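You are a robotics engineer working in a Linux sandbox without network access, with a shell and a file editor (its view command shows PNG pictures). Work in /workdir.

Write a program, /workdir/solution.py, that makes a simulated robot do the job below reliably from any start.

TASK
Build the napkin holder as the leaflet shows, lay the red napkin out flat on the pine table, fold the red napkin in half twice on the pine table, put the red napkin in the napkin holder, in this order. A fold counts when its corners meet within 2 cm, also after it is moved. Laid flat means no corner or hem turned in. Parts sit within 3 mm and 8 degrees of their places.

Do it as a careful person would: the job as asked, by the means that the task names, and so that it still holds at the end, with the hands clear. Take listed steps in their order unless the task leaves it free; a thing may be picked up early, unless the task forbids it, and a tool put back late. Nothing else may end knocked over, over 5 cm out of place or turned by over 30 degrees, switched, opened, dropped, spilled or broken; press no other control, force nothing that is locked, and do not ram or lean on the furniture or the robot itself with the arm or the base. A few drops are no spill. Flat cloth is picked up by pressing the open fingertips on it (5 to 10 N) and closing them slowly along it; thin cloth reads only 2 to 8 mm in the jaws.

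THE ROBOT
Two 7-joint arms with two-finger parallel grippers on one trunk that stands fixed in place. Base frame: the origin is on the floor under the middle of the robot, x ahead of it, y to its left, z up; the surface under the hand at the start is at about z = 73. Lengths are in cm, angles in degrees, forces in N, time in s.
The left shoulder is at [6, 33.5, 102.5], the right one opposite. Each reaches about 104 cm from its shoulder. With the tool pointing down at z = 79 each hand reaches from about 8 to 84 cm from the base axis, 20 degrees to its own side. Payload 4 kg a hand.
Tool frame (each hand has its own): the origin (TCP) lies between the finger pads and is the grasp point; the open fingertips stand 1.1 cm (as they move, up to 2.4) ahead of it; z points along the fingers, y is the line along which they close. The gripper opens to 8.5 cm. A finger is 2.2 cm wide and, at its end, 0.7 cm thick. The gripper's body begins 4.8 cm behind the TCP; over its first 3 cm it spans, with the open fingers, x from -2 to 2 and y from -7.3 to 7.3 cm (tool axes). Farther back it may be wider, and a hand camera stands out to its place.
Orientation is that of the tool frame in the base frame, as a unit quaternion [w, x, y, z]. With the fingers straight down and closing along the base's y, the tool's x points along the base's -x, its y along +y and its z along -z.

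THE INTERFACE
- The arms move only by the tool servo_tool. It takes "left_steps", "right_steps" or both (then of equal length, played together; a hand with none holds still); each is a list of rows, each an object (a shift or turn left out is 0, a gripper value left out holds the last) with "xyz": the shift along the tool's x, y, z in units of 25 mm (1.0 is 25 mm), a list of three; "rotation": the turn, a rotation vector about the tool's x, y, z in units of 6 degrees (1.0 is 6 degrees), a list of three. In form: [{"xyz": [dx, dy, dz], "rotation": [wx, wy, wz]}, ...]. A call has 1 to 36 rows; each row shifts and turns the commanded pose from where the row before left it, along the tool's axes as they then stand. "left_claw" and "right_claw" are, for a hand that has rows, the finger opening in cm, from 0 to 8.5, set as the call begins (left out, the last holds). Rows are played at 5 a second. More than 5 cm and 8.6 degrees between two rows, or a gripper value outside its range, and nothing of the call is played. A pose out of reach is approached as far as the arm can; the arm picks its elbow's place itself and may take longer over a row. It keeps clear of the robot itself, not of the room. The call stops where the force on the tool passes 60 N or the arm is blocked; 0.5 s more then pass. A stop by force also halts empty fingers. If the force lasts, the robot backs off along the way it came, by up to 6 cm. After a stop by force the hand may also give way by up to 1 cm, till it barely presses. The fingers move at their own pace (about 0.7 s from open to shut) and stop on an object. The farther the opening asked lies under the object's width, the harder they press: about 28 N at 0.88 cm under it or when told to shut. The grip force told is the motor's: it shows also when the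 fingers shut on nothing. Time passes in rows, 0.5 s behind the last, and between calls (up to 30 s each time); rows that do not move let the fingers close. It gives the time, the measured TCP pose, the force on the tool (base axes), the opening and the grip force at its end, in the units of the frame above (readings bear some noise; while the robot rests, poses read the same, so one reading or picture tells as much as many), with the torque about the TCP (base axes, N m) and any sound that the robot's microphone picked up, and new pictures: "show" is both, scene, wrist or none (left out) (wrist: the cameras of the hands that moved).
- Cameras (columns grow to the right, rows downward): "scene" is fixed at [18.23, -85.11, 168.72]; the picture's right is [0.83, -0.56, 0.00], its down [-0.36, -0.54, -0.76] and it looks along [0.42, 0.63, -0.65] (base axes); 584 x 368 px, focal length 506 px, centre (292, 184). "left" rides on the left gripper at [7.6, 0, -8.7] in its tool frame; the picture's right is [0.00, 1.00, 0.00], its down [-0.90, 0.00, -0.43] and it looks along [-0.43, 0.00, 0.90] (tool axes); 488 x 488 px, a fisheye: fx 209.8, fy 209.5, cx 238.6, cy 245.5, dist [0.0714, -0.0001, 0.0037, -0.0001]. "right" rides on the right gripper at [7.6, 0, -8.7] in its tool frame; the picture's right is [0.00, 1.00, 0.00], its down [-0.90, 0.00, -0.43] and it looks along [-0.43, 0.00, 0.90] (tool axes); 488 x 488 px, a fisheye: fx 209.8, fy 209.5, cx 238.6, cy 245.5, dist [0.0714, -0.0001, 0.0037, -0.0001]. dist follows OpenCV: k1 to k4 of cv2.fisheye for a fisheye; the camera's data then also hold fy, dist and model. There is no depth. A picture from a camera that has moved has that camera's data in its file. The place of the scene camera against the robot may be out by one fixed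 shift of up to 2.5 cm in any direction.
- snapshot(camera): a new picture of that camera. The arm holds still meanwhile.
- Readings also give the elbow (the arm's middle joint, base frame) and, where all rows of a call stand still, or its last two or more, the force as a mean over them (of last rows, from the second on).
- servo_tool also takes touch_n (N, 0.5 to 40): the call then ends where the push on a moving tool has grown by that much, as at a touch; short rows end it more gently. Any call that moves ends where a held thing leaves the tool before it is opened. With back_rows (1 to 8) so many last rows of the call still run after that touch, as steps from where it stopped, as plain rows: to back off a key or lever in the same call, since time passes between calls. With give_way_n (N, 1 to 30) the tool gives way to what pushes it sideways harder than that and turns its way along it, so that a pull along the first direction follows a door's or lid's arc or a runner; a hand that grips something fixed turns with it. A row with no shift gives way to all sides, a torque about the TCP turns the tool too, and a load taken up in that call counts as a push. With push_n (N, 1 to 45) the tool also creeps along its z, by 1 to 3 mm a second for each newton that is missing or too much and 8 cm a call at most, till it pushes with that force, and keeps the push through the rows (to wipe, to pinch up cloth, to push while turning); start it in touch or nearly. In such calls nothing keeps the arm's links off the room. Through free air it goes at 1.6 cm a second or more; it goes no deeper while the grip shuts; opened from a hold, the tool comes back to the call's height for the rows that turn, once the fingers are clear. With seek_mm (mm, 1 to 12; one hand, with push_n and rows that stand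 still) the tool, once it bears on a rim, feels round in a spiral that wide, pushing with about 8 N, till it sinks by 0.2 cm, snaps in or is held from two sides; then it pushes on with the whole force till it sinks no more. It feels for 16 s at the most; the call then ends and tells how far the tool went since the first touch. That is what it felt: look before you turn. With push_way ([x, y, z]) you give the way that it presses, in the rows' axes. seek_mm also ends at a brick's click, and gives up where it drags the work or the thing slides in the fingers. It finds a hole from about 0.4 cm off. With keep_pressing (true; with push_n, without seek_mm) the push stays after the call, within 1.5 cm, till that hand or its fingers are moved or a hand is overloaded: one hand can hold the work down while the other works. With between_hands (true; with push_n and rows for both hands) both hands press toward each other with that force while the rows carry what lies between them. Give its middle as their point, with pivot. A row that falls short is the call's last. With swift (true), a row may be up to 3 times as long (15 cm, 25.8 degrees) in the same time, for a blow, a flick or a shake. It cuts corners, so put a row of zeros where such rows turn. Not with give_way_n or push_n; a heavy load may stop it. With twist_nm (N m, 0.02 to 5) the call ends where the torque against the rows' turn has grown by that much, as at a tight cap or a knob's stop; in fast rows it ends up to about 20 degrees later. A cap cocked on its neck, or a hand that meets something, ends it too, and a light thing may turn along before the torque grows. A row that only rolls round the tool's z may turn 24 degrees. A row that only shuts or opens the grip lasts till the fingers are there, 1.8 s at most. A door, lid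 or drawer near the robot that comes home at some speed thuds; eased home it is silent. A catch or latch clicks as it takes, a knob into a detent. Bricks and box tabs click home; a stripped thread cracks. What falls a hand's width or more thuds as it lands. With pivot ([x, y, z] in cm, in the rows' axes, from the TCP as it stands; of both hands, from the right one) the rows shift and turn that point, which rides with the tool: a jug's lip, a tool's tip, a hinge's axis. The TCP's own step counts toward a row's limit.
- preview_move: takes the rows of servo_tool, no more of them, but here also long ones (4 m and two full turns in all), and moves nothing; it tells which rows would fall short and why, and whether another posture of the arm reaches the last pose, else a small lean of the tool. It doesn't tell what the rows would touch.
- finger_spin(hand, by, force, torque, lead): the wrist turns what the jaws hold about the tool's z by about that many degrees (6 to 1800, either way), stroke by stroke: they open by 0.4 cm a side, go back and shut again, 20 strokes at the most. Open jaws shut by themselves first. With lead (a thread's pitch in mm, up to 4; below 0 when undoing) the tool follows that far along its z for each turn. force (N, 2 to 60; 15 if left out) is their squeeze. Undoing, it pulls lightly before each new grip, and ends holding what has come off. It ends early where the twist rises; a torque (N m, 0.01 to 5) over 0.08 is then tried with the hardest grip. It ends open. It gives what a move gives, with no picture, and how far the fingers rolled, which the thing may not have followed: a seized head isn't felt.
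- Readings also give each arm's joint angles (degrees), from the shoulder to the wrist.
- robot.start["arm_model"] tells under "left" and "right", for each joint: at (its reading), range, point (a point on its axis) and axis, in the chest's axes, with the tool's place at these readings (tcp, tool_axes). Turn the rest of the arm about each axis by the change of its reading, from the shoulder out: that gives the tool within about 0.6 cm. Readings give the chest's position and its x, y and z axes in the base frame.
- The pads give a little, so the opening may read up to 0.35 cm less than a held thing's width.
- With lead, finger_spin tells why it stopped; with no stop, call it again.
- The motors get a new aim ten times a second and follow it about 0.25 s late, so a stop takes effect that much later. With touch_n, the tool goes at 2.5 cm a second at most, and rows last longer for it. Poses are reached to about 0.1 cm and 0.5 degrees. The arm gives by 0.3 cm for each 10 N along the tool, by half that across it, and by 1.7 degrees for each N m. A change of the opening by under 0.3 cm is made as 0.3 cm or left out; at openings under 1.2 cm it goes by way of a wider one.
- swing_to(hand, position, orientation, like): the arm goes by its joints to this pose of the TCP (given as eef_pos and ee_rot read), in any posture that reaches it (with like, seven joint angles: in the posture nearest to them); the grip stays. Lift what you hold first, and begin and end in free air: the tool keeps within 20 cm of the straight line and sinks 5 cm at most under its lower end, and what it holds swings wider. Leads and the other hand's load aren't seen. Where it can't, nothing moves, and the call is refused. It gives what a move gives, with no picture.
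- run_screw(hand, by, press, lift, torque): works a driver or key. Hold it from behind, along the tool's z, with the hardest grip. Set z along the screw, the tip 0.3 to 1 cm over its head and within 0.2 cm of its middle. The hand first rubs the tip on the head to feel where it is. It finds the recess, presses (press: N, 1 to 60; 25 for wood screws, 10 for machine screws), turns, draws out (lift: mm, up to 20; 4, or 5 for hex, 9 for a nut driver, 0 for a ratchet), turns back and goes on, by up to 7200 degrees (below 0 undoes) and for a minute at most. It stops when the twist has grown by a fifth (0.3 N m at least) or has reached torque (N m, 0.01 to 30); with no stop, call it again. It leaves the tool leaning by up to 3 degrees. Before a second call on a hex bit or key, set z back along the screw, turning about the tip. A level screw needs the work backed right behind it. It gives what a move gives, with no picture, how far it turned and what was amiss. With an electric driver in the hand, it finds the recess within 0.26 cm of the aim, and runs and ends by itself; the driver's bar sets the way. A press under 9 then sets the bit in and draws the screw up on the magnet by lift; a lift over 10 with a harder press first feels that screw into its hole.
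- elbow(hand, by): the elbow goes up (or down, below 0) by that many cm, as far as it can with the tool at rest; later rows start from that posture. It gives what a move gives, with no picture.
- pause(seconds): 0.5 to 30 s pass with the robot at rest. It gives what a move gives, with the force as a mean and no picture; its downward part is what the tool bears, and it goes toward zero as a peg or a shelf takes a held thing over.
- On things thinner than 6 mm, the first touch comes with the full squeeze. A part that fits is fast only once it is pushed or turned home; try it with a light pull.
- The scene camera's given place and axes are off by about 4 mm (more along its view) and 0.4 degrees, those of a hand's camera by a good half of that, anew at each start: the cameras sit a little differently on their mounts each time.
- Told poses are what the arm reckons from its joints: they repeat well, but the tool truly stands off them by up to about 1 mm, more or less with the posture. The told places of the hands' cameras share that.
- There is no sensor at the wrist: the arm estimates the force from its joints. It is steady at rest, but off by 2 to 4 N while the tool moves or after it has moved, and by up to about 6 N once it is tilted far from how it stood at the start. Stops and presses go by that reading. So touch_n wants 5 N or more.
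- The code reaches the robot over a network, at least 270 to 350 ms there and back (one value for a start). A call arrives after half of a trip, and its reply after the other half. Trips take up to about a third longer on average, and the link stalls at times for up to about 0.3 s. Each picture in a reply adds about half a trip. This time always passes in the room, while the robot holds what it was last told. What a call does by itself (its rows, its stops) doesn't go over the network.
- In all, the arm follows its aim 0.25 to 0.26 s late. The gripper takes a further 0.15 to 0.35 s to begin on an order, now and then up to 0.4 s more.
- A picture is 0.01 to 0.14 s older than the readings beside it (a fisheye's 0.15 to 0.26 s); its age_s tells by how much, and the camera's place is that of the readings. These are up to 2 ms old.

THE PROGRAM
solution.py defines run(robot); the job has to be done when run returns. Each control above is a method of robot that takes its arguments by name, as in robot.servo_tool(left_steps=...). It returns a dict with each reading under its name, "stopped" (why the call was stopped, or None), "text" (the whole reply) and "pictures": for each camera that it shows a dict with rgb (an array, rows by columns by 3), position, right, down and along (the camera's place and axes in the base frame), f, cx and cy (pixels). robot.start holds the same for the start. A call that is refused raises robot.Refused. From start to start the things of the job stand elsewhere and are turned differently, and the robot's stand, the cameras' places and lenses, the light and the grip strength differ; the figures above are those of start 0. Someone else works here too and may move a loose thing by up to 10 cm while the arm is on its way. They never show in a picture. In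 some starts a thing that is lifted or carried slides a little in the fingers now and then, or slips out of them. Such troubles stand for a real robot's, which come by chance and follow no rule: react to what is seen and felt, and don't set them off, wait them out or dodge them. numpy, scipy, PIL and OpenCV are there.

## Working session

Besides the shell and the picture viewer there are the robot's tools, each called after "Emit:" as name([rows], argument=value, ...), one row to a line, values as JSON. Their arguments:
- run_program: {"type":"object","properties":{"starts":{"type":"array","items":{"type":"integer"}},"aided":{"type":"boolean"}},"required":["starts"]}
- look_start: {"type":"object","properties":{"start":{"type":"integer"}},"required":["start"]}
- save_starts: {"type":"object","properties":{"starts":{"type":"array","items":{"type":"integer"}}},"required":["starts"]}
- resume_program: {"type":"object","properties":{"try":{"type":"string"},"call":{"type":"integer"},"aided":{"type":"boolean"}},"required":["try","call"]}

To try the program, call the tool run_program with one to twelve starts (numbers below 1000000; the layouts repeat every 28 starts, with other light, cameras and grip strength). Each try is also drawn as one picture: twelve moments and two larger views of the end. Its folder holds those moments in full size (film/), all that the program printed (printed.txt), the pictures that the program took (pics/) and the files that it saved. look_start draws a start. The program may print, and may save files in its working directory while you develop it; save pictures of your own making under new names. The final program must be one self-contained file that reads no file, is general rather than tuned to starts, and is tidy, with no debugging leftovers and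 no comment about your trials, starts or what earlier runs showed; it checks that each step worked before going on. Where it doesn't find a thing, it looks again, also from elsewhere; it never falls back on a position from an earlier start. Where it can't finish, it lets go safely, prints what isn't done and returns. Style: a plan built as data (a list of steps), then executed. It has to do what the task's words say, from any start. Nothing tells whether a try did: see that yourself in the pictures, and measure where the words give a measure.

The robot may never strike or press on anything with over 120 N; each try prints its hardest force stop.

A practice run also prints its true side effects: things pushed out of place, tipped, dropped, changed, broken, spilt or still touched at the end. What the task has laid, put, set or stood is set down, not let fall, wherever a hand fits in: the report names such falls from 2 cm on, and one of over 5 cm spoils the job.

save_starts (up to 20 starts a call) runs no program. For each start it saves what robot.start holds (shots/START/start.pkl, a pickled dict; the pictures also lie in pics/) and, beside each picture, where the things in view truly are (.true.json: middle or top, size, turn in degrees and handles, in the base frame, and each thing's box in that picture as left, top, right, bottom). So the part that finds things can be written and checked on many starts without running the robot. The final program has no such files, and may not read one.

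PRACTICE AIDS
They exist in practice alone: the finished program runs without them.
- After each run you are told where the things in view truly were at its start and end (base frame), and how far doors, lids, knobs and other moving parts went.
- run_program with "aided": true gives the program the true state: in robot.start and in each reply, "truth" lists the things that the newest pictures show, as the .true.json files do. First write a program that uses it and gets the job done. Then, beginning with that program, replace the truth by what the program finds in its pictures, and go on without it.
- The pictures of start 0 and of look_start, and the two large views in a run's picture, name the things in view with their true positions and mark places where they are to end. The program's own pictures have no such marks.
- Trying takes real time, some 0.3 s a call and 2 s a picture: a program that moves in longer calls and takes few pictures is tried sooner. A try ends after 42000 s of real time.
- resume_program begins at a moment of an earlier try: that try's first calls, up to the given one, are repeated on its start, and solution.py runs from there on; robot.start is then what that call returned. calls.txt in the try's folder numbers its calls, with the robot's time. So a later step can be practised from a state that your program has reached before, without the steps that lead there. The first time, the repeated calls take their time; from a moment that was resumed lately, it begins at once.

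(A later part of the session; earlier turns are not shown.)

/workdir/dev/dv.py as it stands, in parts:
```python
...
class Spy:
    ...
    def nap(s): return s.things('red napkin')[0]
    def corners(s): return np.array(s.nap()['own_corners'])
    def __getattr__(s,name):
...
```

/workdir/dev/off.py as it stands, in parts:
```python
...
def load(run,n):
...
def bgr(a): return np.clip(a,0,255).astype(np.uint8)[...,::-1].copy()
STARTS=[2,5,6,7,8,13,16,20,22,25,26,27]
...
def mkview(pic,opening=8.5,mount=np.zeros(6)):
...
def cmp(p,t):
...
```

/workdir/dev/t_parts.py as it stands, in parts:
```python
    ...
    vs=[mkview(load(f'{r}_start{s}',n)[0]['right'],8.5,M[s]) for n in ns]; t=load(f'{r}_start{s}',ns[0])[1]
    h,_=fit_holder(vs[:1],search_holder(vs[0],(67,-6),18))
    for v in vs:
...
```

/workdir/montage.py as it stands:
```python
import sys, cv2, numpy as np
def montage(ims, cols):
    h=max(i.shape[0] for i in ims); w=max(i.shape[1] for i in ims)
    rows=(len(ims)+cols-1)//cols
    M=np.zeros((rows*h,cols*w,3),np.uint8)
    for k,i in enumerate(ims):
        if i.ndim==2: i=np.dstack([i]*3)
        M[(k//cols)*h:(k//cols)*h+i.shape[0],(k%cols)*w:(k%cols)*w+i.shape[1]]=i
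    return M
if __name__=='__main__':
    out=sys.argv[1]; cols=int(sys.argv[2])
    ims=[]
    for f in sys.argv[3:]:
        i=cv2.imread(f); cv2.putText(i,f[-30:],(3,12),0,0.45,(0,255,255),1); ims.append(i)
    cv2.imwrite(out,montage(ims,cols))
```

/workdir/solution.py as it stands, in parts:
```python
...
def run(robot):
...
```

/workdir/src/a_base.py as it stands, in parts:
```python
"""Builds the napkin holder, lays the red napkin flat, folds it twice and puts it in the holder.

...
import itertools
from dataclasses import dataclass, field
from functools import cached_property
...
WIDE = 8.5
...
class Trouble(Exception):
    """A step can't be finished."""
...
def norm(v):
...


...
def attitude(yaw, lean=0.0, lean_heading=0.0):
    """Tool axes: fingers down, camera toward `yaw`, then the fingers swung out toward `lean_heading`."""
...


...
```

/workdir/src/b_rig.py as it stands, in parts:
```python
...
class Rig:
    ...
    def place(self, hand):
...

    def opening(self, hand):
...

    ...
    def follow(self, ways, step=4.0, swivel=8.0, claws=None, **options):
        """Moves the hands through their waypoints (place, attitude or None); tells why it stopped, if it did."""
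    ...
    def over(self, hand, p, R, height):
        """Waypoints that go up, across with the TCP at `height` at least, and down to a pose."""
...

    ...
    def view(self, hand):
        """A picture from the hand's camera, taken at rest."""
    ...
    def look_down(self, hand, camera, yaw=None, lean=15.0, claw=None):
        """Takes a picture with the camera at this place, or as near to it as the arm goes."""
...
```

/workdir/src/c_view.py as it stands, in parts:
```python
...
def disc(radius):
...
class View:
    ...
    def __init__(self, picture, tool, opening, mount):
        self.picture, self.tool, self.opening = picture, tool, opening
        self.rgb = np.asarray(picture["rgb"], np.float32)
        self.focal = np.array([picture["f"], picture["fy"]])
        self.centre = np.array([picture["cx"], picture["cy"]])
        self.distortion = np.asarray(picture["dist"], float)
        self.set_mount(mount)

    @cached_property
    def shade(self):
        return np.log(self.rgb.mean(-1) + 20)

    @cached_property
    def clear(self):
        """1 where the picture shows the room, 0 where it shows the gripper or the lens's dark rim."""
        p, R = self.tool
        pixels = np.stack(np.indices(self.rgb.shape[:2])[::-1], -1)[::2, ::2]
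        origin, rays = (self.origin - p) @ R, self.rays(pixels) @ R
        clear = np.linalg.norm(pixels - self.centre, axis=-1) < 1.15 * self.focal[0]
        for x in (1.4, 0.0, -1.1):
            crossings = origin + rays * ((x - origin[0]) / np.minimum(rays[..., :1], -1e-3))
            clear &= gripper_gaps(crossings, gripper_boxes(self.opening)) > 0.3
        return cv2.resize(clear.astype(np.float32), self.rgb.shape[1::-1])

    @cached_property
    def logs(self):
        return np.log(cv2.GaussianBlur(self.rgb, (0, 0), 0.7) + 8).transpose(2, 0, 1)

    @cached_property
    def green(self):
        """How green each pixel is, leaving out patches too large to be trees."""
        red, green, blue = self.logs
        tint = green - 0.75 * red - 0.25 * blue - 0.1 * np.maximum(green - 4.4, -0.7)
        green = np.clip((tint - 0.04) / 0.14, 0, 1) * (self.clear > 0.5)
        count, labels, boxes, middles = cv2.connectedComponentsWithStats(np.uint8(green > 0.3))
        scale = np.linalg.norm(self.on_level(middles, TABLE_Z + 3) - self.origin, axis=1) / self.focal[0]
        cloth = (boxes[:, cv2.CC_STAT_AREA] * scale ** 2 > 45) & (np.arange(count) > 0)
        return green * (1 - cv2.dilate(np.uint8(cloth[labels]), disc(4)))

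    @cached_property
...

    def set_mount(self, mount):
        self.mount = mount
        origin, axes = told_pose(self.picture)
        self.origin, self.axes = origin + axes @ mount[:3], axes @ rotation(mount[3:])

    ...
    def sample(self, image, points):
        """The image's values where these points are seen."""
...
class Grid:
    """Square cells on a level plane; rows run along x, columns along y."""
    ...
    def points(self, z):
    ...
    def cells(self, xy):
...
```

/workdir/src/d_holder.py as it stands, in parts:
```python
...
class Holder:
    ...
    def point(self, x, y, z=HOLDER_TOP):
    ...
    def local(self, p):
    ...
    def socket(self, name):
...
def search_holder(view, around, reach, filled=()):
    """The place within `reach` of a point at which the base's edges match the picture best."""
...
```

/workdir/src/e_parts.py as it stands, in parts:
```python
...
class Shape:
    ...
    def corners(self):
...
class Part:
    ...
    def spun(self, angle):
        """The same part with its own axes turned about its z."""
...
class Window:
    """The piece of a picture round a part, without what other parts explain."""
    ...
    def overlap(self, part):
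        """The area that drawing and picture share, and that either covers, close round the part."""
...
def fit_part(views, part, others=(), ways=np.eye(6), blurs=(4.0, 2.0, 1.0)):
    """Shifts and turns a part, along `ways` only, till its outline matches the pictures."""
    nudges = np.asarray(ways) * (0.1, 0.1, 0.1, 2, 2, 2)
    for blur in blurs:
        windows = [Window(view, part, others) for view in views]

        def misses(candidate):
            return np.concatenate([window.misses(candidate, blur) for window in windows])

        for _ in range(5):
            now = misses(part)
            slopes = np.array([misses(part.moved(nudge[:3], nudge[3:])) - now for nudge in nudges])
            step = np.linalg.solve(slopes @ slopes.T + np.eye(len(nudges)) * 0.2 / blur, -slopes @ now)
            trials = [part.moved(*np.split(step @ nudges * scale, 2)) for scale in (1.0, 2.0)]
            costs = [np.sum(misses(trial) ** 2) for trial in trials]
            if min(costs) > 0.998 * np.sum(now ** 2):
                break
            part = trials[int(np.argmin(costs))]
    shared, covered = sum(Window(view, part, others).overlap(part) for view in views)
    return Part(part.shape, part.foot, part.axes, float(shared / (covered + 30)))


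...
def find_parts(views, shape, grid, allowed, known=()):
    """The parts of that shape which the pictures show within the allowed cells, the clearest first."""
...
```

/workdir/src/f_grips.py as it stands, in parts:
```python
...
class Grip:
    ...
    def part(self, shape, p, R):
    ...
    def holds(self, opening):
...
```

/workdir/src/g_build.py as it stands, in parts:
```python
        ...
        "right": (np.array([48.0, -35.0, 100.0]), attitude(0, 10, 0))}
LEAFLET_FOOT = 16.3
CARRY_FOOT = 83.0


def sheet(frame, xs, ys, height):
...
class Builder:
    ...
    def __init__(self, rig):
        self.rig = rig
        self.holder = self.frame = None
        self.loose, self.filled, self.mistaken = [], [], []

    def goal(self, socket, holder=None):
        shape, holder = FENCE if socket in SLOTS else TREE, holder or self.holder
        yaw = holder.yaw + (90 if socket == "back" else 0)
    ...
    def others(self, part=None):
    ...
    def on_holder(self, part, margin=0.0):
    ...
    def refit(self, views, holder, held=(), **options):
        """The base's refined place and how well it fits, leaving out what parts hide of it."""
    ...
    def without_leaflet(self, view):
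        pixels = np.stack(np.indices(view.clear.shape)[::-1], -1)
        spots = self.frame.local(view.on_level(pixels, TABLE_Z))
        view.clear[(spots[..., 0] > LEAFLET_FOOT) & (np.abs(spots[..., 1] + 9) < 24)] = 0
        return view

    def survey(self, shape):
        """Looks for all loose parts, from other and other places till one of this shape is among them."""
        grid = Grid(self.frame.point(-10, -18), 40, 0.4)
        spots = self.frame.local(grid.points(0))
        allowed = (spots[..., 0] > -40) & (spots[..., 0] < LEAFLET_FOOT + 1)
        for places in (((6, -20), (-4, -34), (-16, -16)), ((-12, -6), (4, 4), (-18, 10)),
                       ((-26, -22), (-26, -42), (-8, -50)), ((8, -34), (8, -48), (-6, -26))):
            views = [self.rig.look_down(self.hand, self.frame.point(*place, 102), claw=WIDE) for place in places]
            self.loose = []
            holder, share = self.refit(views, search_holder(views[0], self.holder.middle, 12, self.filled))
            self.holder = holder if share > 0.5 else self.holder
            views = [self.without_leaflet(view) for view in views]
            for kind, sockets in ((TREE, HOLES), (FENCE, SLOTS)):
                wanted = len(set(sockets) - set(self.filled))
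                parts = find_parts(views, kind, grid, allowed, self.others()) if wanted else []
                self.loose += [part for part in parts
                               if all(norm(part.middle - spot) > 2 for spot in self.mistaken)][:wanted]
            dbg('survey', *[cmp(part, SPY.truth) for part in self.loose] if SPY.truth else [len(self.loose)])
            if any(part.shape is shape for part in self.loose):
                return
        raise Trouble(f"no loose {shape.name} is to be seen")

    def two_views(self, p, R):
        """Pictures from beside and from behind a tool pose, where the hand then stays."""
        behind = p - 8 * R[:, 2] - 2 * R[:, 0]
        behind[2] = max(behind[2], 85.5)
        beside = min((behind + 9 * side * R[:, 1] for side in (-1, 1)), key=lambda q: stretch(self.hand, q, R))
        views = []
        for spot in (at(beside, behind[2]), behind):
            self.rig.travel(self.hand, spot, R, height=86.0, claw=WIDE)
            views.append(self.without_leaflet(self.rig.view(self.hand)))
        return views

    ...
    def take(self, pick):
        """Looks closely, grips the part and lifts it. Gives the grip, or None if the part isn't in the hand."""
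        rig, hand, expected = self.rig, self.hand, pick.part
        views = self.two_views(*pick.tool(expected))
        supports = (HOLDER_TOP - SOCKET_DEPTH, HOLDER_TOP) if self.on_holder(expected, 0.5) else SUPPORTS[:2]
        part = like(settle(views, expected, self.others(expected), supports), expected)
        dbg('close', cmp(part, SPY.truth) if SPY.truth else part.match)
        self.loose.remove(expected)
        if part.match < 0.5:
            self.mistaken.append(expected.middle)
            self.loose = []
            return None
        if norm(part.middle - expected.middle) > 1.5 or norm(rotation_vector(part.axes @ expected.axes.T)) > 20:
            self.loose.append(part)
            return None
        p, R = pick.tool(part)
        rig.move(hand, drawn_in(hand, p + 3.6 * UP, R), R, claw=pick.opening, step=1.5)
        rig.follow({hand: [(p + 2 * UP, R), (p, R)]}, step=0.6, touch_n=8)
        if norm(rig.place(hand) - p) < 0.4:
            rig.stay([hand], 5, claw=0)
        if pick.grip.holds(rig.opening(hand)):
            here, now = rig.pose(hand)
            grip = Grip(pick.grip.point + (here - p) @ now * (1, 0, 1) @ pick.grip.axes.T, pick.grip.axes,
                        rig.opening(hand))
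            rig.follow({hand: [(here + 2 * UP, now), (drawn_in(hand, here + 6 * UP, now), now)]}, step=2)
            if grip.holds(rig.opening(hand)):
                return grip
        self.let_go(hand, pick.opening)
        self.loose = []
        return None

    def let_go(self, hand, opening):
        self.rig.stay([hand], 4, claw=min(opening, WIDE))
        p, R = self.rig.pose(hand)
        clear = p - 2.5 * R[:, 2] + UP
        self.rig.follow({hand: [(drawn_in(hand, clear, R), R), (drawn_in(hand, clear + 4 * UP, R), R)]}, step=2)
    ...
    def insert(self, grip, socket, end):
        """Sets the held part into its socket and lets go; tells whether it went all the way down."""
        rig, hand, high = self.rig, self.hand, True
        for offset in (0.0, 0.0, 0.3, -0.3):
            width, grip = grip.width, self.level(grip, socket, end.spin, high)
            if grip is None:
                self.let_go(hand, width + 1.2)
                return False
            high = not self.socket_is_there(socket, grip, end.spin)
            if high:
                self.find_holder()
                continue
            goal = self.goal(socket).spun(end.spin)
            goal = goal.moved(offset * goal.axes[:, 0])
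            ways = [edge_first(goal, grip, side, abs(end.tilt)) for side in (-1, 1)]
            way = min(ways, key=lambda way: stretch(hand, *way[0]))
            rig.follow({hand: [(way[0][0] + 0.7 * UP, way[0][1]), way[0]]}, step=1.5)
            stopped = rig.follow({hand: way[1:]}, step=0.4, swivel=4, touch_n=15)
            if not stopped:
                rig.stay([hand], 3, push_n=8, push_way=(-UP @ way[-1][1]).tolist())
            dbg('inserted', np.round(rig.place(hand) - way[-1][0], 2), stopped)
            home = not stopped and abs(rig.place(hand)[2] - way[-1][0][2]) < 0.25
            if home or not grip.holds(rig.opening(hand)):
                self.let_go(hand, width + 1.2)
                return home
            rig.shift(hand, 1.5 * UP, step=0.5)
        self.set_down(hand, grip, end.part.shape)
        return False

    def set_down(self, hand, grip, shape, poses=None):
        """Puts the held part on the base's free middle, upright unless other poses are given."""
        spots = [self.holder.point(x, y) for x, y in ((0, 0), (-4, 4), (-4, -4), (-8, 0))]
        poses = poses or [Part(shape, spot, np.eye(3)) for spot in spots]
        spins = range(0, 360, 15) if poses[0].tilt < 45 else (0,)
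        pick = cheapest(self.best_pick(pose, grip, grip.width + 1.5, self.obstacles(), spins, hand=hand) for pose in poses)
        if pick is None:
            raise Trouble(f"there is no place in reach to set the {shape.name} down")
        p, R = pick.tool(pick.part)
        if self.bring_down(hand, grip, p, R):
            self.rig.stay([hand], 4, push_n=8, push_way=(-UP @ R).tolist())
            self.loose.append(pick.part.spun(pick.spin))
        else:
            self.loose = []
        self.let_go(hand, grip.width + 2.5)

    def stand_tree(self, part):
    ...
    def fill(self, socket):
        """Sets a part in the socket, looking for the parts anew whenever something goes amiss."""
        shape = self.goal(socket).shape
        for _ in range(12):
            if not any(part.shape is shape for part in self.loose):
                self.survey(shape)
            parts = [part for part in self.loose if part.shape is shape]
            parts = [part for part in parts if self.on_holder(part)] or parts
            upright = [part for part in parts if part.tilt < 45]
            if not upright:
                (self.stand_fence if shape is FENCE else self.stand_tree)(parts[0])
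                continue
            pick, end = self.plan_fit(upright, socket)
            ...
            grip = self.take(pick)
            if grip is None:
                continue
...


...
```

```bash
cd /workdir; python - <<'E'
p='src/c_view.py'; s=open(p).read()
a=s.index('    @cached_property\n    def white'); b=s.index('    def set_mount')
s=s[:a]+'''    @cached_property
    def true_red(self):
        """The red channel's logarithm, with overexposed wood made as red as the rest of the wood."""
        red, green, blue = self.logs
        seen, yellow = self.clear > 0.5, np.clip((green - blue - 0.04) / 0.05, 0, 1)
        tops = (np.clip((c - max(np.percentile(c[seen], 99.5), 5.4) + 0.055) / 0.03, 0, 1) for c in (red, green))
        full_red, full_green = (cv2.dilate(np.float32(top), disc(1)) * yellow for top in tops)
        wood = seen & (full_red == 0) & (red > 4.6) & (red - blue > 0.2)
        green = green + full_green * np.maximum(blue + np.median(np.r_[(green - blue)[wood], 0.28]) - green, 0)
        return red + full_red * np.maximum(green + np.median(np.r_[(red - green)[wood], 0.2]) - red, 0)

    @cached_property
    def white(self):
        """How far each pixel stands out, in blue against red, from the wood and the board round it."""
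        red, blue, seen = self.true_red, self.logs[2], self.clear > 0.5
        tint = np.float32(blue - red + 0.15 * np.minimum(red, np.percentile(red[seen], 40)))
        usable = (cv2.dilate(self.green, disc(1)) < 0.6) & seen
        smooth = cv2.GaussianBlur(tint, (0, 0), 1.5)
        crest = cv2.dilate(np.where(usable, smooth, np.float32(-9)), disc(7))
        ground = np.where(usable, cv2.erode(crest, disc(7)), np.float32(9))
        ground = cv2.dilate(cv2.erode(ground, disc(30)), disc(30))
        return np.clip((tint - ground - 0.03) / np.clip(crest - ground - 0.05, 0.13, 0.18), 0, 1) * usable

'''+s[b:]
open(p,'w').write(s)
p='src/g_build.py'; s=open(p).read()
a=s.index('    def survey'); b=s.index('    def two_views')
s=s[:a]+'''    def survey(self, shape):
        """Looks for all loose parts, from other and other places till one of this shape is plainly among them."""
        grid = Grid(self.frame.point(-10, -18), 40, 0.4)
        spots = self.frame.local(grid.points(0))
        allowed = (spots[..., 0] > -40) & (spots[..., 0] < LEAFLET_FOOT + 1)
        rounds = [((6, -20), (-4, -34), (-16, -16)), ((-12, -6), (4, 4), (-18, 10)),
                  ((-26, -22), (-26, -42), (-8, -50)), ((8, -34), (8, -48), (-6, -26))]
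        if self.lost_at is not None:
            rounds.insert(0, self.frame.local(self.lost_at) + ((2, -8), (-12, -4), (-3, 8)))
        self.lost_at, best = None, (0.0, [])
        for places in rounds:
            views = [self.rig.look_down(self.hand, self.frame.point(*place, 102), claw=WIDE) for place in places]
            self.loose = []
            holder, share = self.refit(views, search_holder(views[0], self.holder.middle, 12, self.filled))
            self.holder = holder if share > 0.5 else self.holder
            views = [self.without_leaflet(view) for view in views]
            for kind, sockets in ((TREE, HOLES), (FENCE, SLOTS)):
                wanted = len(set(sockets) - set(self.filled))
                parts = find_parts(views, kind, grid, allowed, self.others()) if wanted else []
                self.loose += [part for part in parts
                               if all(norm(part.middle - spot) > 2 for spot in self.mistaken)][:wanted]
            dbg('survey', *[cmp(part, SPY.truth) for part in self.loose] if SPY.truth else [round(part.match, 2) for part in self.loose])
            match = max((part.match for part in self.loose if part.shape is shape), default=0.0)
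            best = max(best, (match, self.loose), key=lambda found: found[0])
            if match > PLAIN_MATCH:
                break
        self.loose = best[1]
        if not self.loose:
            raise Trouble(f"no loose {shape.name} is to be seen")

'''+s[b:]
s=s.replace("CARRY_FOOT = 83.0\n","CARRY_FOOT = 83.0\nPLAIN_MATCH = 0.62\n")
s=s.replace("self.holder = self.frame = None","self.holder = self.frame = self.lost_at = None")
s=s.replace('''            parts = [part for part in parts if self.on_holder(part)] or parts
''','''            parts = [part for part in parts if part.match > PLAIN_MATCH] or parts
            parts = [part for part in parts if self.on_holder(part)] or parts
''')
s=s.replace('''            if grip.holds(rig.opening(hand)):
                return grip
        self.let_go(hand, pick.opening)
        self.loose = []
        return None
''','''            if grip.holds(rig.opening(hand)):
                return grip
        self.lose(hand, pick.opening)
        return None

    def lose(self, hand, opening):
        """Opens a hand that has lost its part, and has the parts looked for from there."""
        self.loose, self.lost_at = [], self.rig.place(hand)
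        self.let_go(hand, opening)
''')
s=s.replace('''                self.let_go(hand, width + 1.2)
                return False
''','''                self.lose(hand, width + 1.2)
                return False
''')
s=s.replace('''                self.let_go(hand, width + 1.2)
                return home
''','''                (self.let_go if home else self.lose)(hand, width + 1.2)
                return home
''')
s=s.replace('''            self.loose.append(pick.part.spun(pick.spin))
        else:
            self.loose = []
        self.let_go(hand, grip.width + 2.5)
''','''            self.loose.append(replace(pick.part.spun(pick.spin), match=1.0))
            self.let_go(hand, grip.width + 2.5)
        else:
            self.lose(hand, grip.width + 2.5)
''')
s=s.replace('''        self.set_down(hand, grip, end.part.shape)
        return False
''','''        self.set_down(hand, grip, end.part.shape)
        return False
''')
s=s.replace('''                    self.mistaken = []
                    return
            self.loose = []
''','''                    self.mistaken = []
                    return
                self.loose, self.lost_at = [], self.holder.socket(socket)
''')
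s=s.replace("if part.match < 0.5:\n            self.mistaken","if part.match < 0.55:\n            self.mistaken")
open(p,'w').write(s)
p='src/a_base.py'; s=open(p).read()
s=s.replace("import dataclass, field","import dataclass, replace"); open(p,'w').write(s)
E
cat dev/t_parts.py; sed -i 's/h,_=fit_holder(vs\[:1\],search_holder(vs\[0\],(67,-6),18))/h,_=fit_holder(vs[:1],search_holder(vs[0],(67,-6),18))/' dev/t_parts.py; grep -c . src/g_build.py
```

```text
exec(open('/workdir/dev/off.py').read())
M=pickle.load(open('/workdir/dev/mounts.pkl','rb'))
ims=[]
for r,s,ns in [('017',s,(2,4,10)) for s in (7,8,22,27)]+[('015',s,(1,2,3)) for s in (2,5,6,13,16,20,25,26)]:
    if len(sys.argv)>1 and str(s) not in sys.argv[1:]: continue
    t0=time.time()
    vs=[mkview(load(f'{r}_start{s}',n)[0]['right'],8.5,M[s]) for n in ns]; t=load(f'{r}_start{s}',ns[0])[1]
    h,_=fit_holder(vs[:1],search_holder(vs[0],(67,-6),18))
    for v in vs:
        l=h.local(v.on_level(np.stack(np.indices((488,488))[::-1],-1),73)); v.clear[(l[...,0]>16.3)&(abs(l[...,1]+9)<24)]=0
    g=Grid(h.point(-8,-18),32,0.35); loc=h.local(g.points(0)); ok=(loc[...,0]<17)
    tr=find_parts(vs,TREE,g,ok); t1=time.time()
    fe=find_parts(vs,FENCE,g,ok,tr)
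    print(s,round(t1-t0,1),round(time.time()-t1,1)); print('  ',*[cmp(p,t) for p in tr],sep=' | '); print('  ',*[cmp(p,t) for p in fe],sep=' | ')
    ims.append(cv2.resize(bgr(np.dstack([vs[1].white*255,np.maximum(vs[1].white,vs[1].green)*255,vs[1].white*255])),None,fx=0.75,fy=0.75)[:270])
cv2.imwrite('v/a.png',montage(ims,4))
353
```

```bash
cd /workdir; python dev/t_parts.py 2>&1 | awk 'NR%3==0' | cut -c1-230
```

```text
   | [0.1, -0.1, 0.0] y1 t0/0 m0.87 | [0.1, -0.0, 0.0] y1 t0/0 m0.86 | [0.1, -0.0, 0.0] y0 t97/97 m0.71 | [8.9, -13.7, 2.7] y-14 t0/97 m0.54
   | [-0.0, -0.1, 0.0] y0 t97/97 m0.92 | [0.1, 0.1, 0.0] y0 t0/0 m0.91 | [0.0, -0.1, 0.0] y0 t0/0 m0.89 | [-3.5, -13.4, 4.3] y30 t0/97 m0.53 | [-0.0, -16.1, 1.5] y5 t0/97 m0.50
   | [0.1, -0.1, 0.0] y-1 t0/0 m0.89 | [0.1, -0.0, 0.0] y-1 t0/0 m0.89 | [-20.0, 37.8, -1.5] y17 t97/0 m0.75 | [-0.1, -0.3, 0.0] y1 t97/97 m0.60 | [-2.4, -16.5, 1.2] y21 t97/97 m0.56
   | [-0.4, 0.3, 0.8] y-1 t10/13 m0.87 | [-0.1, 0.1, 0.0] y-0 t0/0 m0.86 | [-0.1, 0.1, 0.0] y0 t0/0 m0.85 | [-18.6, 33.8, -1.2] y-42 t0/0 m0.74 | [-4.7, -19.1, 0.6] y1 t21/13 m0.63 | [-5.9, -15.8, 2.1] y63 t0/13 m0.62 | [-2.5, -17
   | [0.4, -0.3, 0.0] y1 t0/0 m0.87 | [0.3, -0.1, 0.0] y1 t0/0 m0.79 | [2.0, -16.7, -0.9] y8 t110/0 m0.76 | [0.1, -0.1, 0.0] y1 t0/0 m0.75 | [-0.0, -14.8, 2.8] y53 t0/0 m0.62
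   | [0.1, -0.3, -0.0] y-0 t15/12 m0.85 | [0.2, -0.4, 0.0] y-1 t97/97 m0.84 | [0.2, -0.0, 0.0] y0 t0/0 m0.83 | [-28.4, 26.7, 1.6] y45 t0/0 m0.71 | [-24.4, -2.6, 1.3] y-80 t105/12 m0.67
   | [0.5, 0.0, -1.2] y-0 t0/0 m0.77 | [0.3, 0.2, 0.0] y-1 t0/0 m0.76 | [-32.4, 27.0, 1.5] y49 t11/0 m0.70 | [0.0, -0.1, -0.6] y-1 t0/7 m0.70 | [-32.4, 1.7, -0.9] y-42 t97/7 m0.67
   | [-0.0, -0.0, 0.0] y-0 t0/0 m0.77 | [0.1, 0.2, 0.0] y1 t0/0 m0.60
   | [-0.1, 0.1, 0.6] y-1 t4/0 m0.92 | [-0.1, -0.0, 0.4] y-0 t5/0 m0.89 | [-0.0, 0.0, 1.6] y-0 t0/0 m0.86 | [-29.8, -15.6, -1.5] y12 t97/0 m0.73 | [-27.7, 20.6, 1.6] y-77 t0/0 m0.61
   | [-0.0, -0.1, 0.0] y-0 t0/0 m0.85 | [-0.1, -0.0, 0.0] y-0 t0/0 m0.85 | [-0.1, -0.2, 0.0] y-0 t0/0 m0.82
   | [0.1, -0.2, 0.0] y-0 t0/0 m0.90 | [0.0, -0.1, 0.0] y-0 t0/0 m0.87 | [0.0, -0.1, 0.0] y-1 t0/0 m0.87 | [-24.0, 19.8, 1.9] y39 t6/0 m0.73 | [-25.3, -18.5, 0.0] y-60 t0/0 m0.72 | [-0.9, -28.8, -2.7] y-24 t97/0 m0.51
   | [0.3, -0.2, 0.0] y-0 t0/0 m0.79 | [0.4, -0.1, -1.2] y-1 t0/0 m0.77 | [0.1, -0.5, -0.6] y-2 t0/8 m0.74
```

View /workdir/v/a.png

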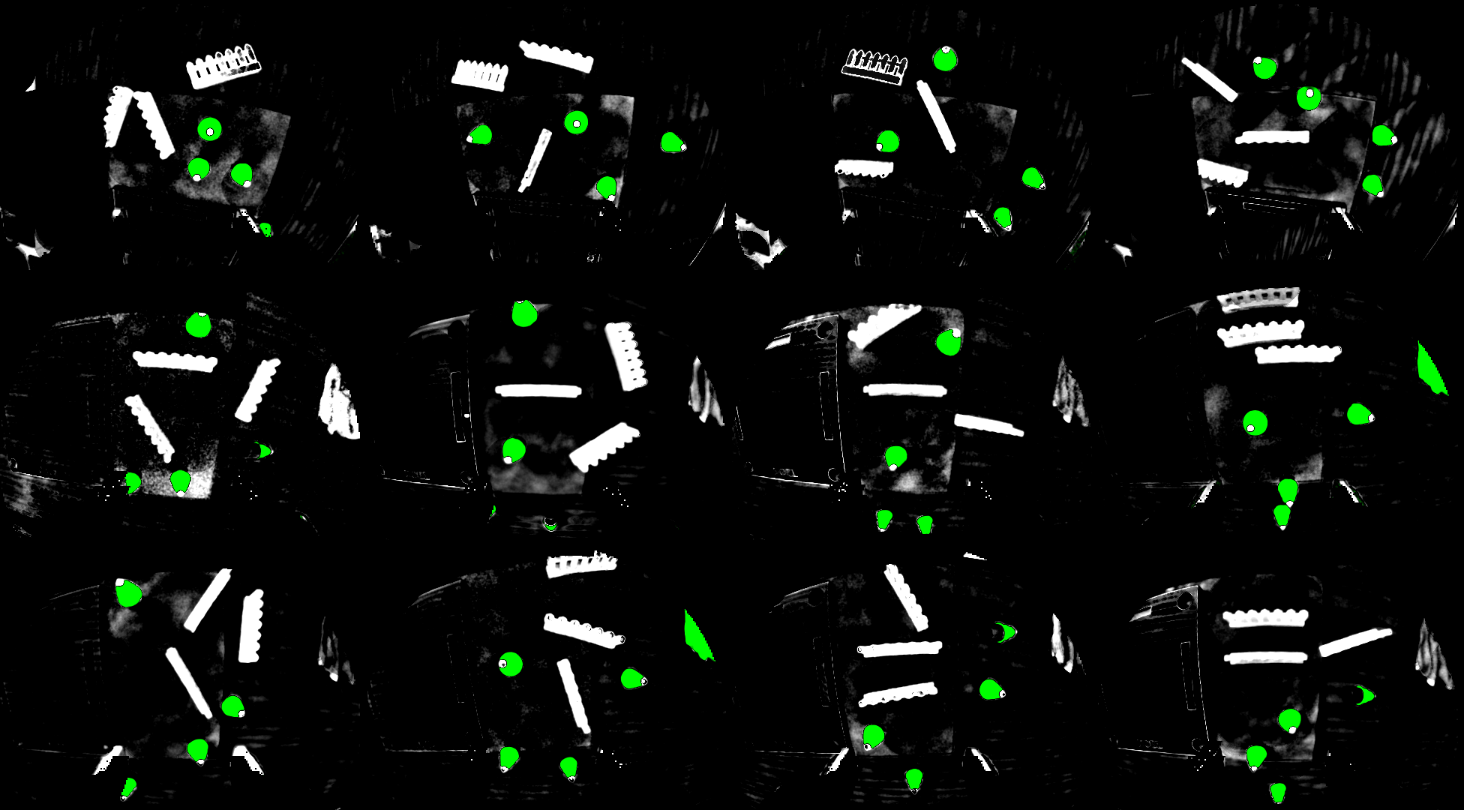

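```bash
cd /workdir; python - <<'E'
p='src/c_view.py'; s=open(p).read()
s=s.replace('''    @cached_property
    def green(self):
        """How green each pixel is, leaving out patches too large to be trees."""
        red, green, blue = self.logs
        tint = green - 0.75 * red - 0.25 * blue - 0.1 * np.maximum(green - 4.4, -0.7)
        green = np.clip((tint - 0.04) / 0.14, 0, 1) * (self.clear > 0.5)
        count, labels, boxes, middles = cv2.connectedComponentsWithStats(np.uint8(green > 0.3))
''','''    @cached_property
    def any_green(self):
        red, green, blue = self.logs
        tint = green - 0.75 * red - 0.25 * blue - 0.1 * np.maximum(green - 4.4, -0.7)
        return np.clip((tint - 0.04) / 0.14, 0, 1) * (self.clear > 0.5)

    @cached_property
    def green(self):
        """How green each pixel is, leaving out patches too large to be trees."""
        count, labels, boxes, middles = cv2.connectedComponentsWithStats(np.uint8(self.any_green > 0.3))
''')
s=s.replace("return green * (1 - cv2.dilate(np.uint8(cloth","return self.any_green * (1 - cv2.dilate(np.uint8(cloth")
s=s.replace("usable = (cv2.dilate(self.green, disc(1)) < 0.6) & seen","usable = (cv2.dilate(self.any_green, disc(1)) < 0.6) & seen")
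open(p,'w').write(s)
p='src/e_parts.py'; s=open(p).read()
s=s.replace('''    shared, covered = sum(Window(view, part, others).overlap(part) for view in views)
    return Part(part.shape, part.foot, part.axes, float(shared / (covered + 30)))''','''    shared, covered = np.transpose([Window(view, part, others).overlap(part) for view in views])
    seen_twice = min(1.0, 0.6 + 2.5 * np.sort(np.r_[0, shared])[-2] / (shared.max() + 1))
    return Part(part.shape, part.foot, part.axes, float(seen_twice * shared.sum() / (covered.sum() + 30)))''')
open(p,'w').write(s)
p='src/g_build.py'; s=open(p).read()
s=s.replace("without_leaflet","table_only")
s=s.replace('''        view.clear[(spots[..., 0] > LEAFLET_FOOT) & (np.abs(spots[..., 1] + 9) < 24)] = 0
''','''        view.clear[(spots[..., 0] > LEAFLET_FOOT) & (np.abs(spots[..., 1] + 9) < 24) | (spots[..., 0] < TABLE_FRONT)] = 0
''')
s=s.replace("allowed = (spots[..., 0] > -40)","allowed = (spots[..., 0] > TABLE_FRONT)")
s=s.replace("LEAFLET_FOOT = 16.3\n","LEAFLET_FOOT = 16.3\nTABLE_FRONT = -40.5\n")
open(p,'w').write(s)
E
sed -i 's/(abs(l\[...,1\]+9)<24)\]=0/(abs(l[...,1]+9)<24)|(l[...,0]<-40.5)]=0/' dev/t_parts.py;  python dev/t_parts.py 2>&1 | awk 'NR%3!=1' | sed -e 's/\[[^]]*\] y[-0-9]* //g' | cut -c1-130 | paste - -
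```

```text
   | t0/0 m0.90 | t0/0 m0.88 | t0/0 m0.88 | t0/0 m0.70	   | t0/0 m0.87 | t0/0 m0.86 | t97/97 m0.71
   | t0/0 m0.90 | t0/0 m0.89 | t0/0 m0.88 | t0/0 m0.88	   | t97/97 m0.92 | t0/0 m0.91 | t0/0 m0.89
   | t0/0 m0.89 | t0/0 m0.87 | t0/0 m0.85 | t0/0 m0.80	   | t0/0 m0.89 | t0/0 m0.89 | t97/97 m0.61
   | t0/0 m0.89 | t0/0 m0.88 | t0/0 m0.85 | t0/0 m0.85	   | t9/13 m0.87 | t0/0 m0.86 | t0/0 m0.85
   | t0/0 m0.85 | t0/0 m0.74 | t0/0 m0.70 | t104/104 m0.54	   | t0/0 m0.87 | t0/0 m0.79 | t0/0 m0.75
   | t0/0 m0.88 | t0/0 m0.83 | t0/0 m0.81 | t104/104 m0.51	   | t15/12 m0.86 | t97/97 m0.84 | t0/0 m0.83
   | t0/0 m0.82 | t0/0 m0.80 | t0/0 m0.80 | t0/0 m0.79	   | t0/0 m0.77 | t0/0 m0.76 | t0/7 m0.70
   | t0/0 m0.86 | t0/0 m0.85 | t0/0 m0.84 | t0/0 m0.82 | t0/0 m0.67 | t0/0 m0.65 | t104/0 m0.58	   | t0/0 m0.77 | t0/0 m0.60
   | t0/0 m0.91 | t0/0 m0.85 | t0/0 m0.84 | t0/0 m0.84	   | t4/0 m0.93 | t5/0 m0.89 | t0/0 m0.87
   | t0/0 m0.87 | t0/0 m0.85 | t0/0 m0.84 | t0/0 m0.83	   | t3/0 m0.88 | t0/0 m0.85 | t0/0 m0.82
   | t0/0 m0.87 | t0/0 m0.85 | t0/0 m0.83 | t104/104 m0.69	   | t0/0 m0.90 | t0/0 m0.87 | t0/0 m0.87
   | t0/0 m0.86 | t0/0 m0.83 | t0/0 m0.82 | t104/104 m0.59	   | t0/0 m0.79 | t0/0 m0.77 | t0/8 m0.74
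```

```bash
cd /workdir; cat > dev/t_n0.py <<'E'
exec(open('/workdir/dev/off.py').read())
ims=[]
for s in STARTS:
    pics,t=load(f'015_start{s}',1); v=mkview(pics['left']); nap=[x for x in t if 'red napkin' in x['name']][0]
    g=Grid(nap['centre'][:2],20,0.1); im=bgr(v.sample(v.rgb,g.points(73.6)))[::-1,::-1].copy()
    for k,c in enumerate(nap['own_corners']):
        i,j=g.cells(c); cv2.putText(im,str(k),(int(400-j),int(400-i)),0,0.6,(255,255,0),2)
    ims.append(im)
cv2.imwrite('v/a.png',montage(ims,4)); print(nap)
E
python dev/t_n0.py
```

```text
{'name': 'red napkin', 'centre': [72.0, 29.5, 74.4], 'corners': [[63.0, 19.5, 73.6], [73.6, 19.2, 73.9], [79.2, 36.7, 75.8], [62.7, 39.7, 73.2]], 'top_z': 77.5, 'own_corners': [[76.4, 33.6, 73.1], [79.7, 25.1, 73.4], [70.3, 23.3, 73.1], [62.7, 39.7, 73.2]], 'lies_open': 0.36}
```

View /workdir/v/a.png

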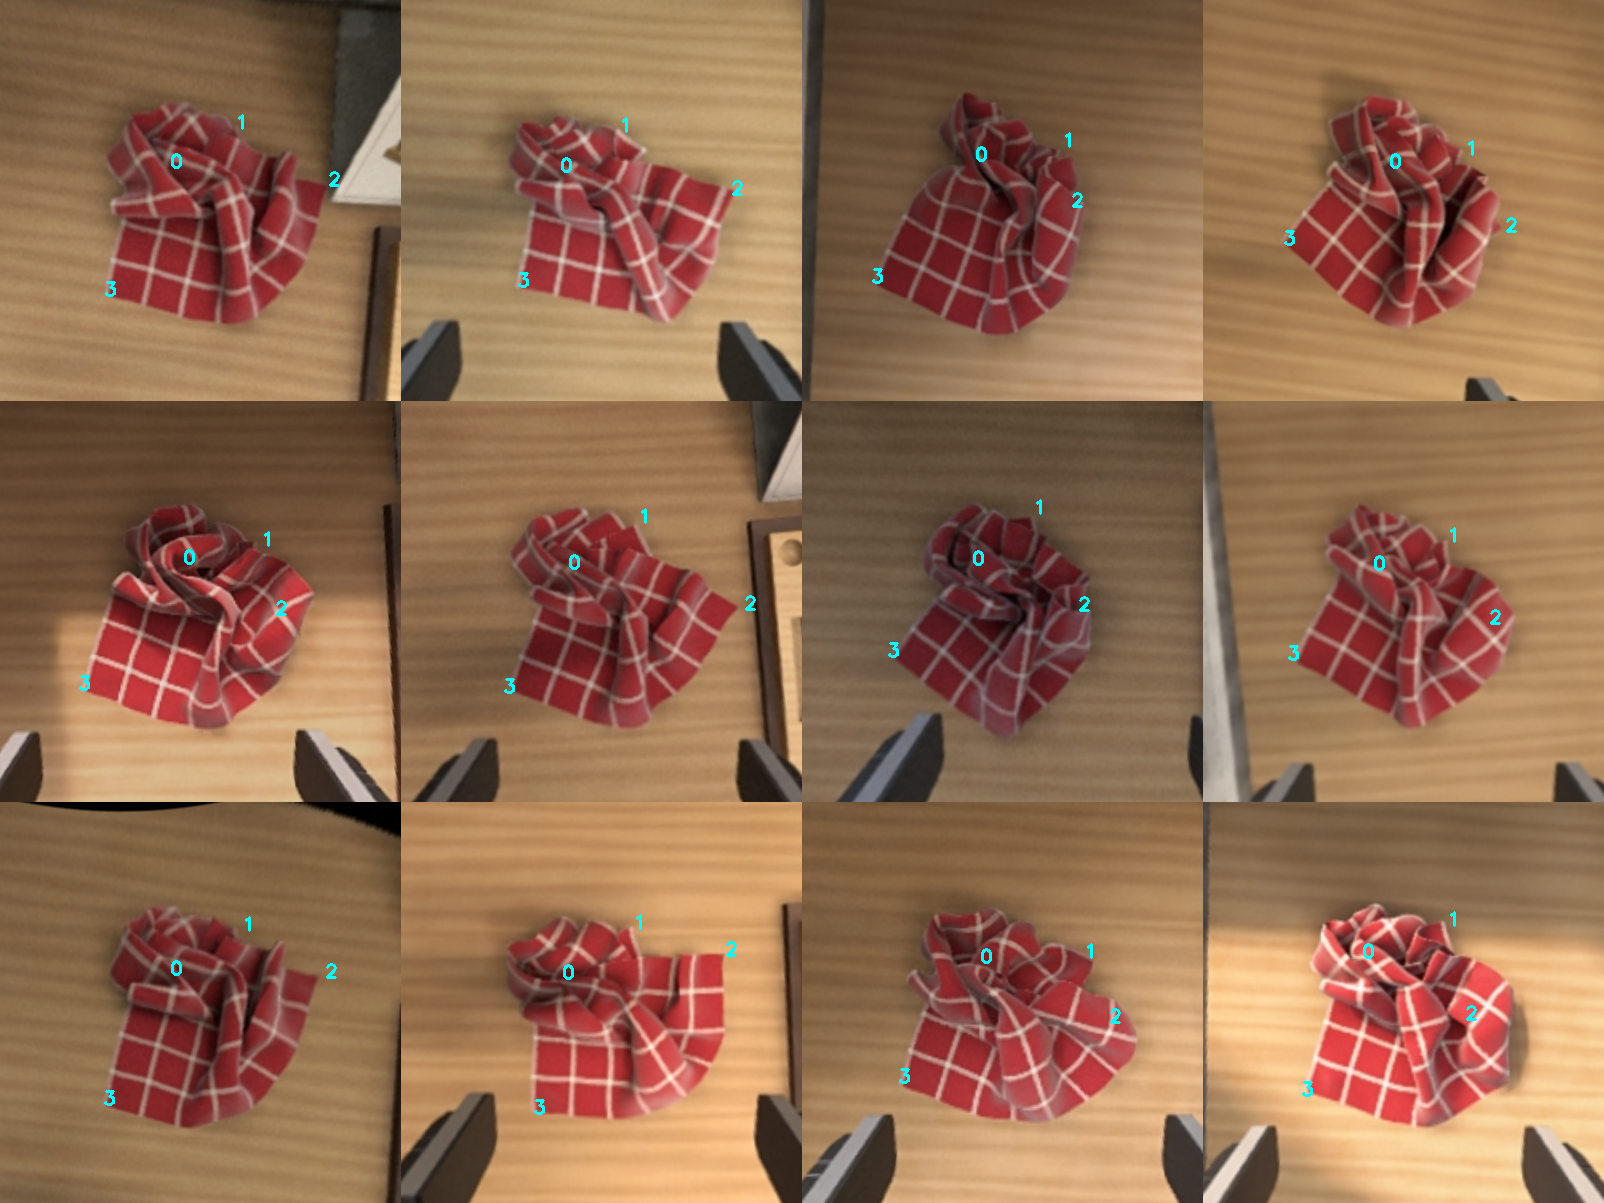

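```bash
cd /workdir; cp solution.py dev/sol_build.py; cat > dev/cl.py <<'E'
exec(open('/workdir/dev/off.py').read())
def top(v,mid,half=24,cell=0.1,z=73.1):
    return bgr(v.sample(v.rgb,Grid(mid,half,cell).points(z)))[::-1,::-1].copy()
def state(spy,tag=''):
    n=spy.nap(); c=spy.corners(); d=lambda a,b:round(norm(c[a]-c[b]),1)
    print(spy.n,tag,c.tolist(),n['lies_open'],'top',n['top_z'],'sides',d(0,1),d(1,2),d(2,3),d(3,0),'diag',d(0,2),d(1,3))
def look(spy,rig,tag='',mid=(55,31),half=24,claw=8.5):
    rig.follow({'left':rig.over('left',np.array([mid[0]-9,mid[1],100.]),attitude(0,20),90)[-1:],'right':[([45,-15,100],attitude(20,10))]},claws={'left':claw,'right':claw})
    v=rig.view('left'); im=top(v,mid,half); cv2.putText(im,f'{spy.n} {tag}',(4,16),0,0.55,(255,255,255),2)
    cv2.imwrite(f'top_{spy.n:03d}.png',im); state(spy,tag); return v
def down(R): return (-UP@R).tolist()
E
cat > dev/tops.sh <<'E'
#!/bin/bash
# tops.sh RUN cols [scale]
python - "$@" <<'P'
import sys,glob,cv2
sys.path.insert(0,'/workdir'); from montage import montage
run=sorted(glob.glob('/workdir/runs/*'+(sys.argv[1] if sys.argv[1]!='last' else '')+'*'))[-1]
sc=float(sys.argv[3]) if len(sys.argv)>3 else 1
cv2.imwrite('/workdir/v/a.png',montage([cv2.resize(cv2.imread(f),None,fx=sc,fy=sc,interpolation=cv2.INTER_AREA) for f in sorted(glob.glob(run+'/top_*.png'))],int(sys.argv[2]))); print(run)
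P
E
tail -5 runs/010_start0/calls.txt | cut -c1-200; tail -3 runs/010_start0/printed.txt; ls runs/010_start0; tail -3 runs/013_start0/printed.txt; dev/tops.sh 010_start0 4 0.9
```

```text
56 127.4 s snapshot
57 131.9 s servo_tool
58 134.0 s servo_tool
59 137.6 s servo_tool
60 137.8 s snapshot
15  [[67.7, 16.1, 104.5], [68.6, 15.6, 80.6], [73.2, 45.4, 81.5], [70.3, 43.1, 107.5]] 0.19 top 107.5 sides 23.9 30.2 26.3 27.3 diag 37.7 38.5
17  [[39.8, 18.5, 73.2], [66.2, 15.4, 73.1], [71.9, 44.8, 74.1], [43.2, 46.9, 75.5]] 0.89 top 75.5 sides 26.6 30.0 28.8 28.7 diag 41.5 39.1
21 after [[39.3, 17.2, 73.1], [66.2, 15.4, 73.1], [71.9, 44.8, 74.1], [42.4, 46.9, 75.1]] 0.92 top 75.1 sides 27.0 30.0 29.6 29.9 diag 42.7 39.5
calls.txt
film
film.png
log.txt
pic_002.pkl
pic_013.pkl
pic_015.pkl
pic_017.pkl
pic_021.pkl
pics
printed.txt
solution.py
top_002.png
top_021.png
[-14.6   0.6  -1.1] 0.2
22  [[42.5, 16.9, 73.1], [69.1, 15.6, 73.1], [73.6, 44.5, 74.1], [44.0, 45.2, 75.2]] 0.89 top 75.2 sides 26.6 29.3 29.6 28.4 diag 41.6 38.9
26 after [[40.9, 15.9, 73.1], [68.5, 15.4, 73.1], [73.7, 44.2, 73.9], [43.9, 45.9, 75.0]] 0.93 top 75.0 sides 27.6 29.3 29.9 30.2 diag 43.3 39.2bash: dev/tops.sh: Permission denied
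```

View /workdir/v/a.png

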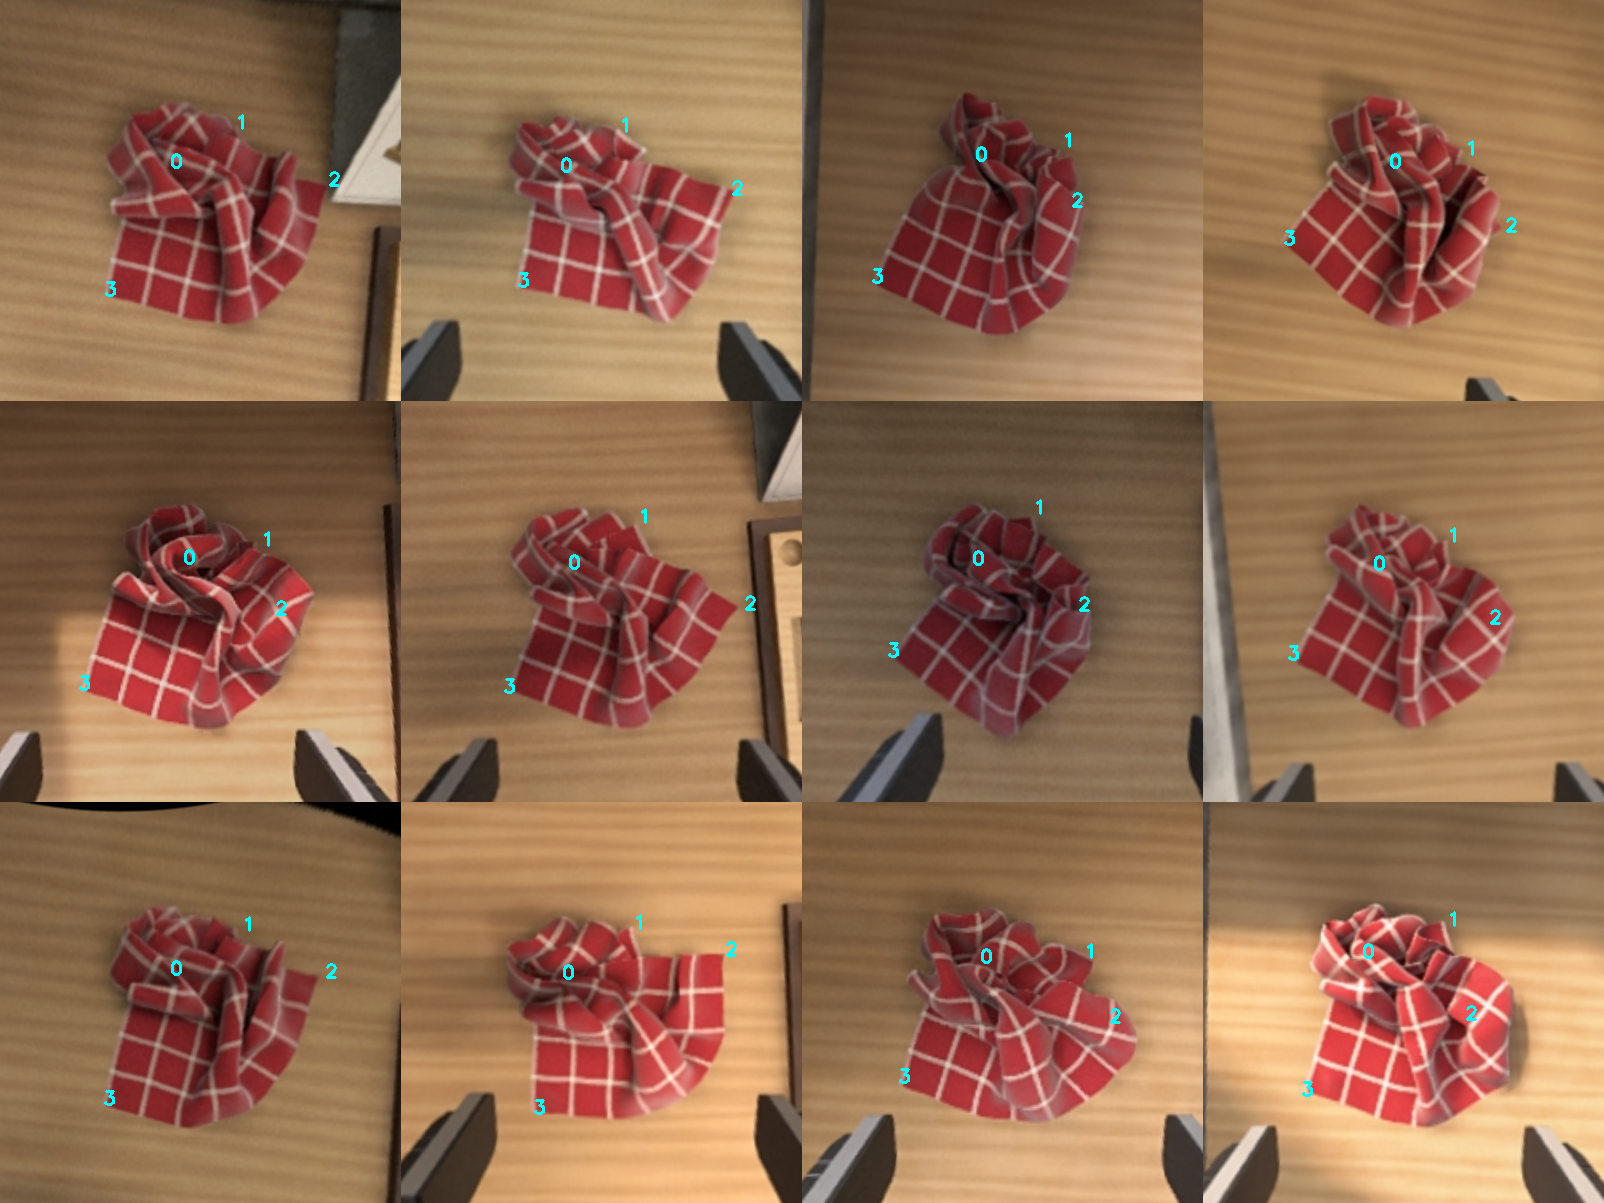

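```bash
cd /workdir; chmod +x dev/tops.sh; dev/tops.sh 010_start0 4 1 && cat runs/010_start0/solution.py
```

```text
/workdir/runs/010_start0
exec(open('/workdir/dev/cl.py').read())
def run(robot):
    spy=Spy(robot); rig=Rig(spy)
    look(spy,rig,'before')
    c=spy.corners()[:,:2]
    e=unit(c[3]-c[0]); n=np.array([e[1],-e[0]])   # n points into the cloth
    yaw=heading(n)
    G={'right':c[0]+2.2*e+1.5*n,'left':c[3]-2.2*e+1.5*n}
    for h in ('right','left'): pinch(rig,h,G[h],attitude(yaw))
    shot(spy,'left')
    def both(way): return {h:[(at(G[h]+a*n+(e if h=='left' else -e)*0.8,z),attitude(yaw,l*(1.0 if h=='right' else 0.3),50)) for a,z,l in way] for h in HANDS}
    rig.follow(both([(8,95,15),(18,108,35),(24,108,40)]),step=2.5)
    shot(spy,'scene')
    rig.follow(both([(22,102,35),(4,80,5),(0,77,0),(-3,76,0)]),step=2)
    shot(spy,'left')
    rig.stay(HANDS,4,claw=3.5)
    rig.follow({h:[(rig.place(h)+[0,0,10],None)] for h in HANDS})
    look(spy,rig,'after')
```

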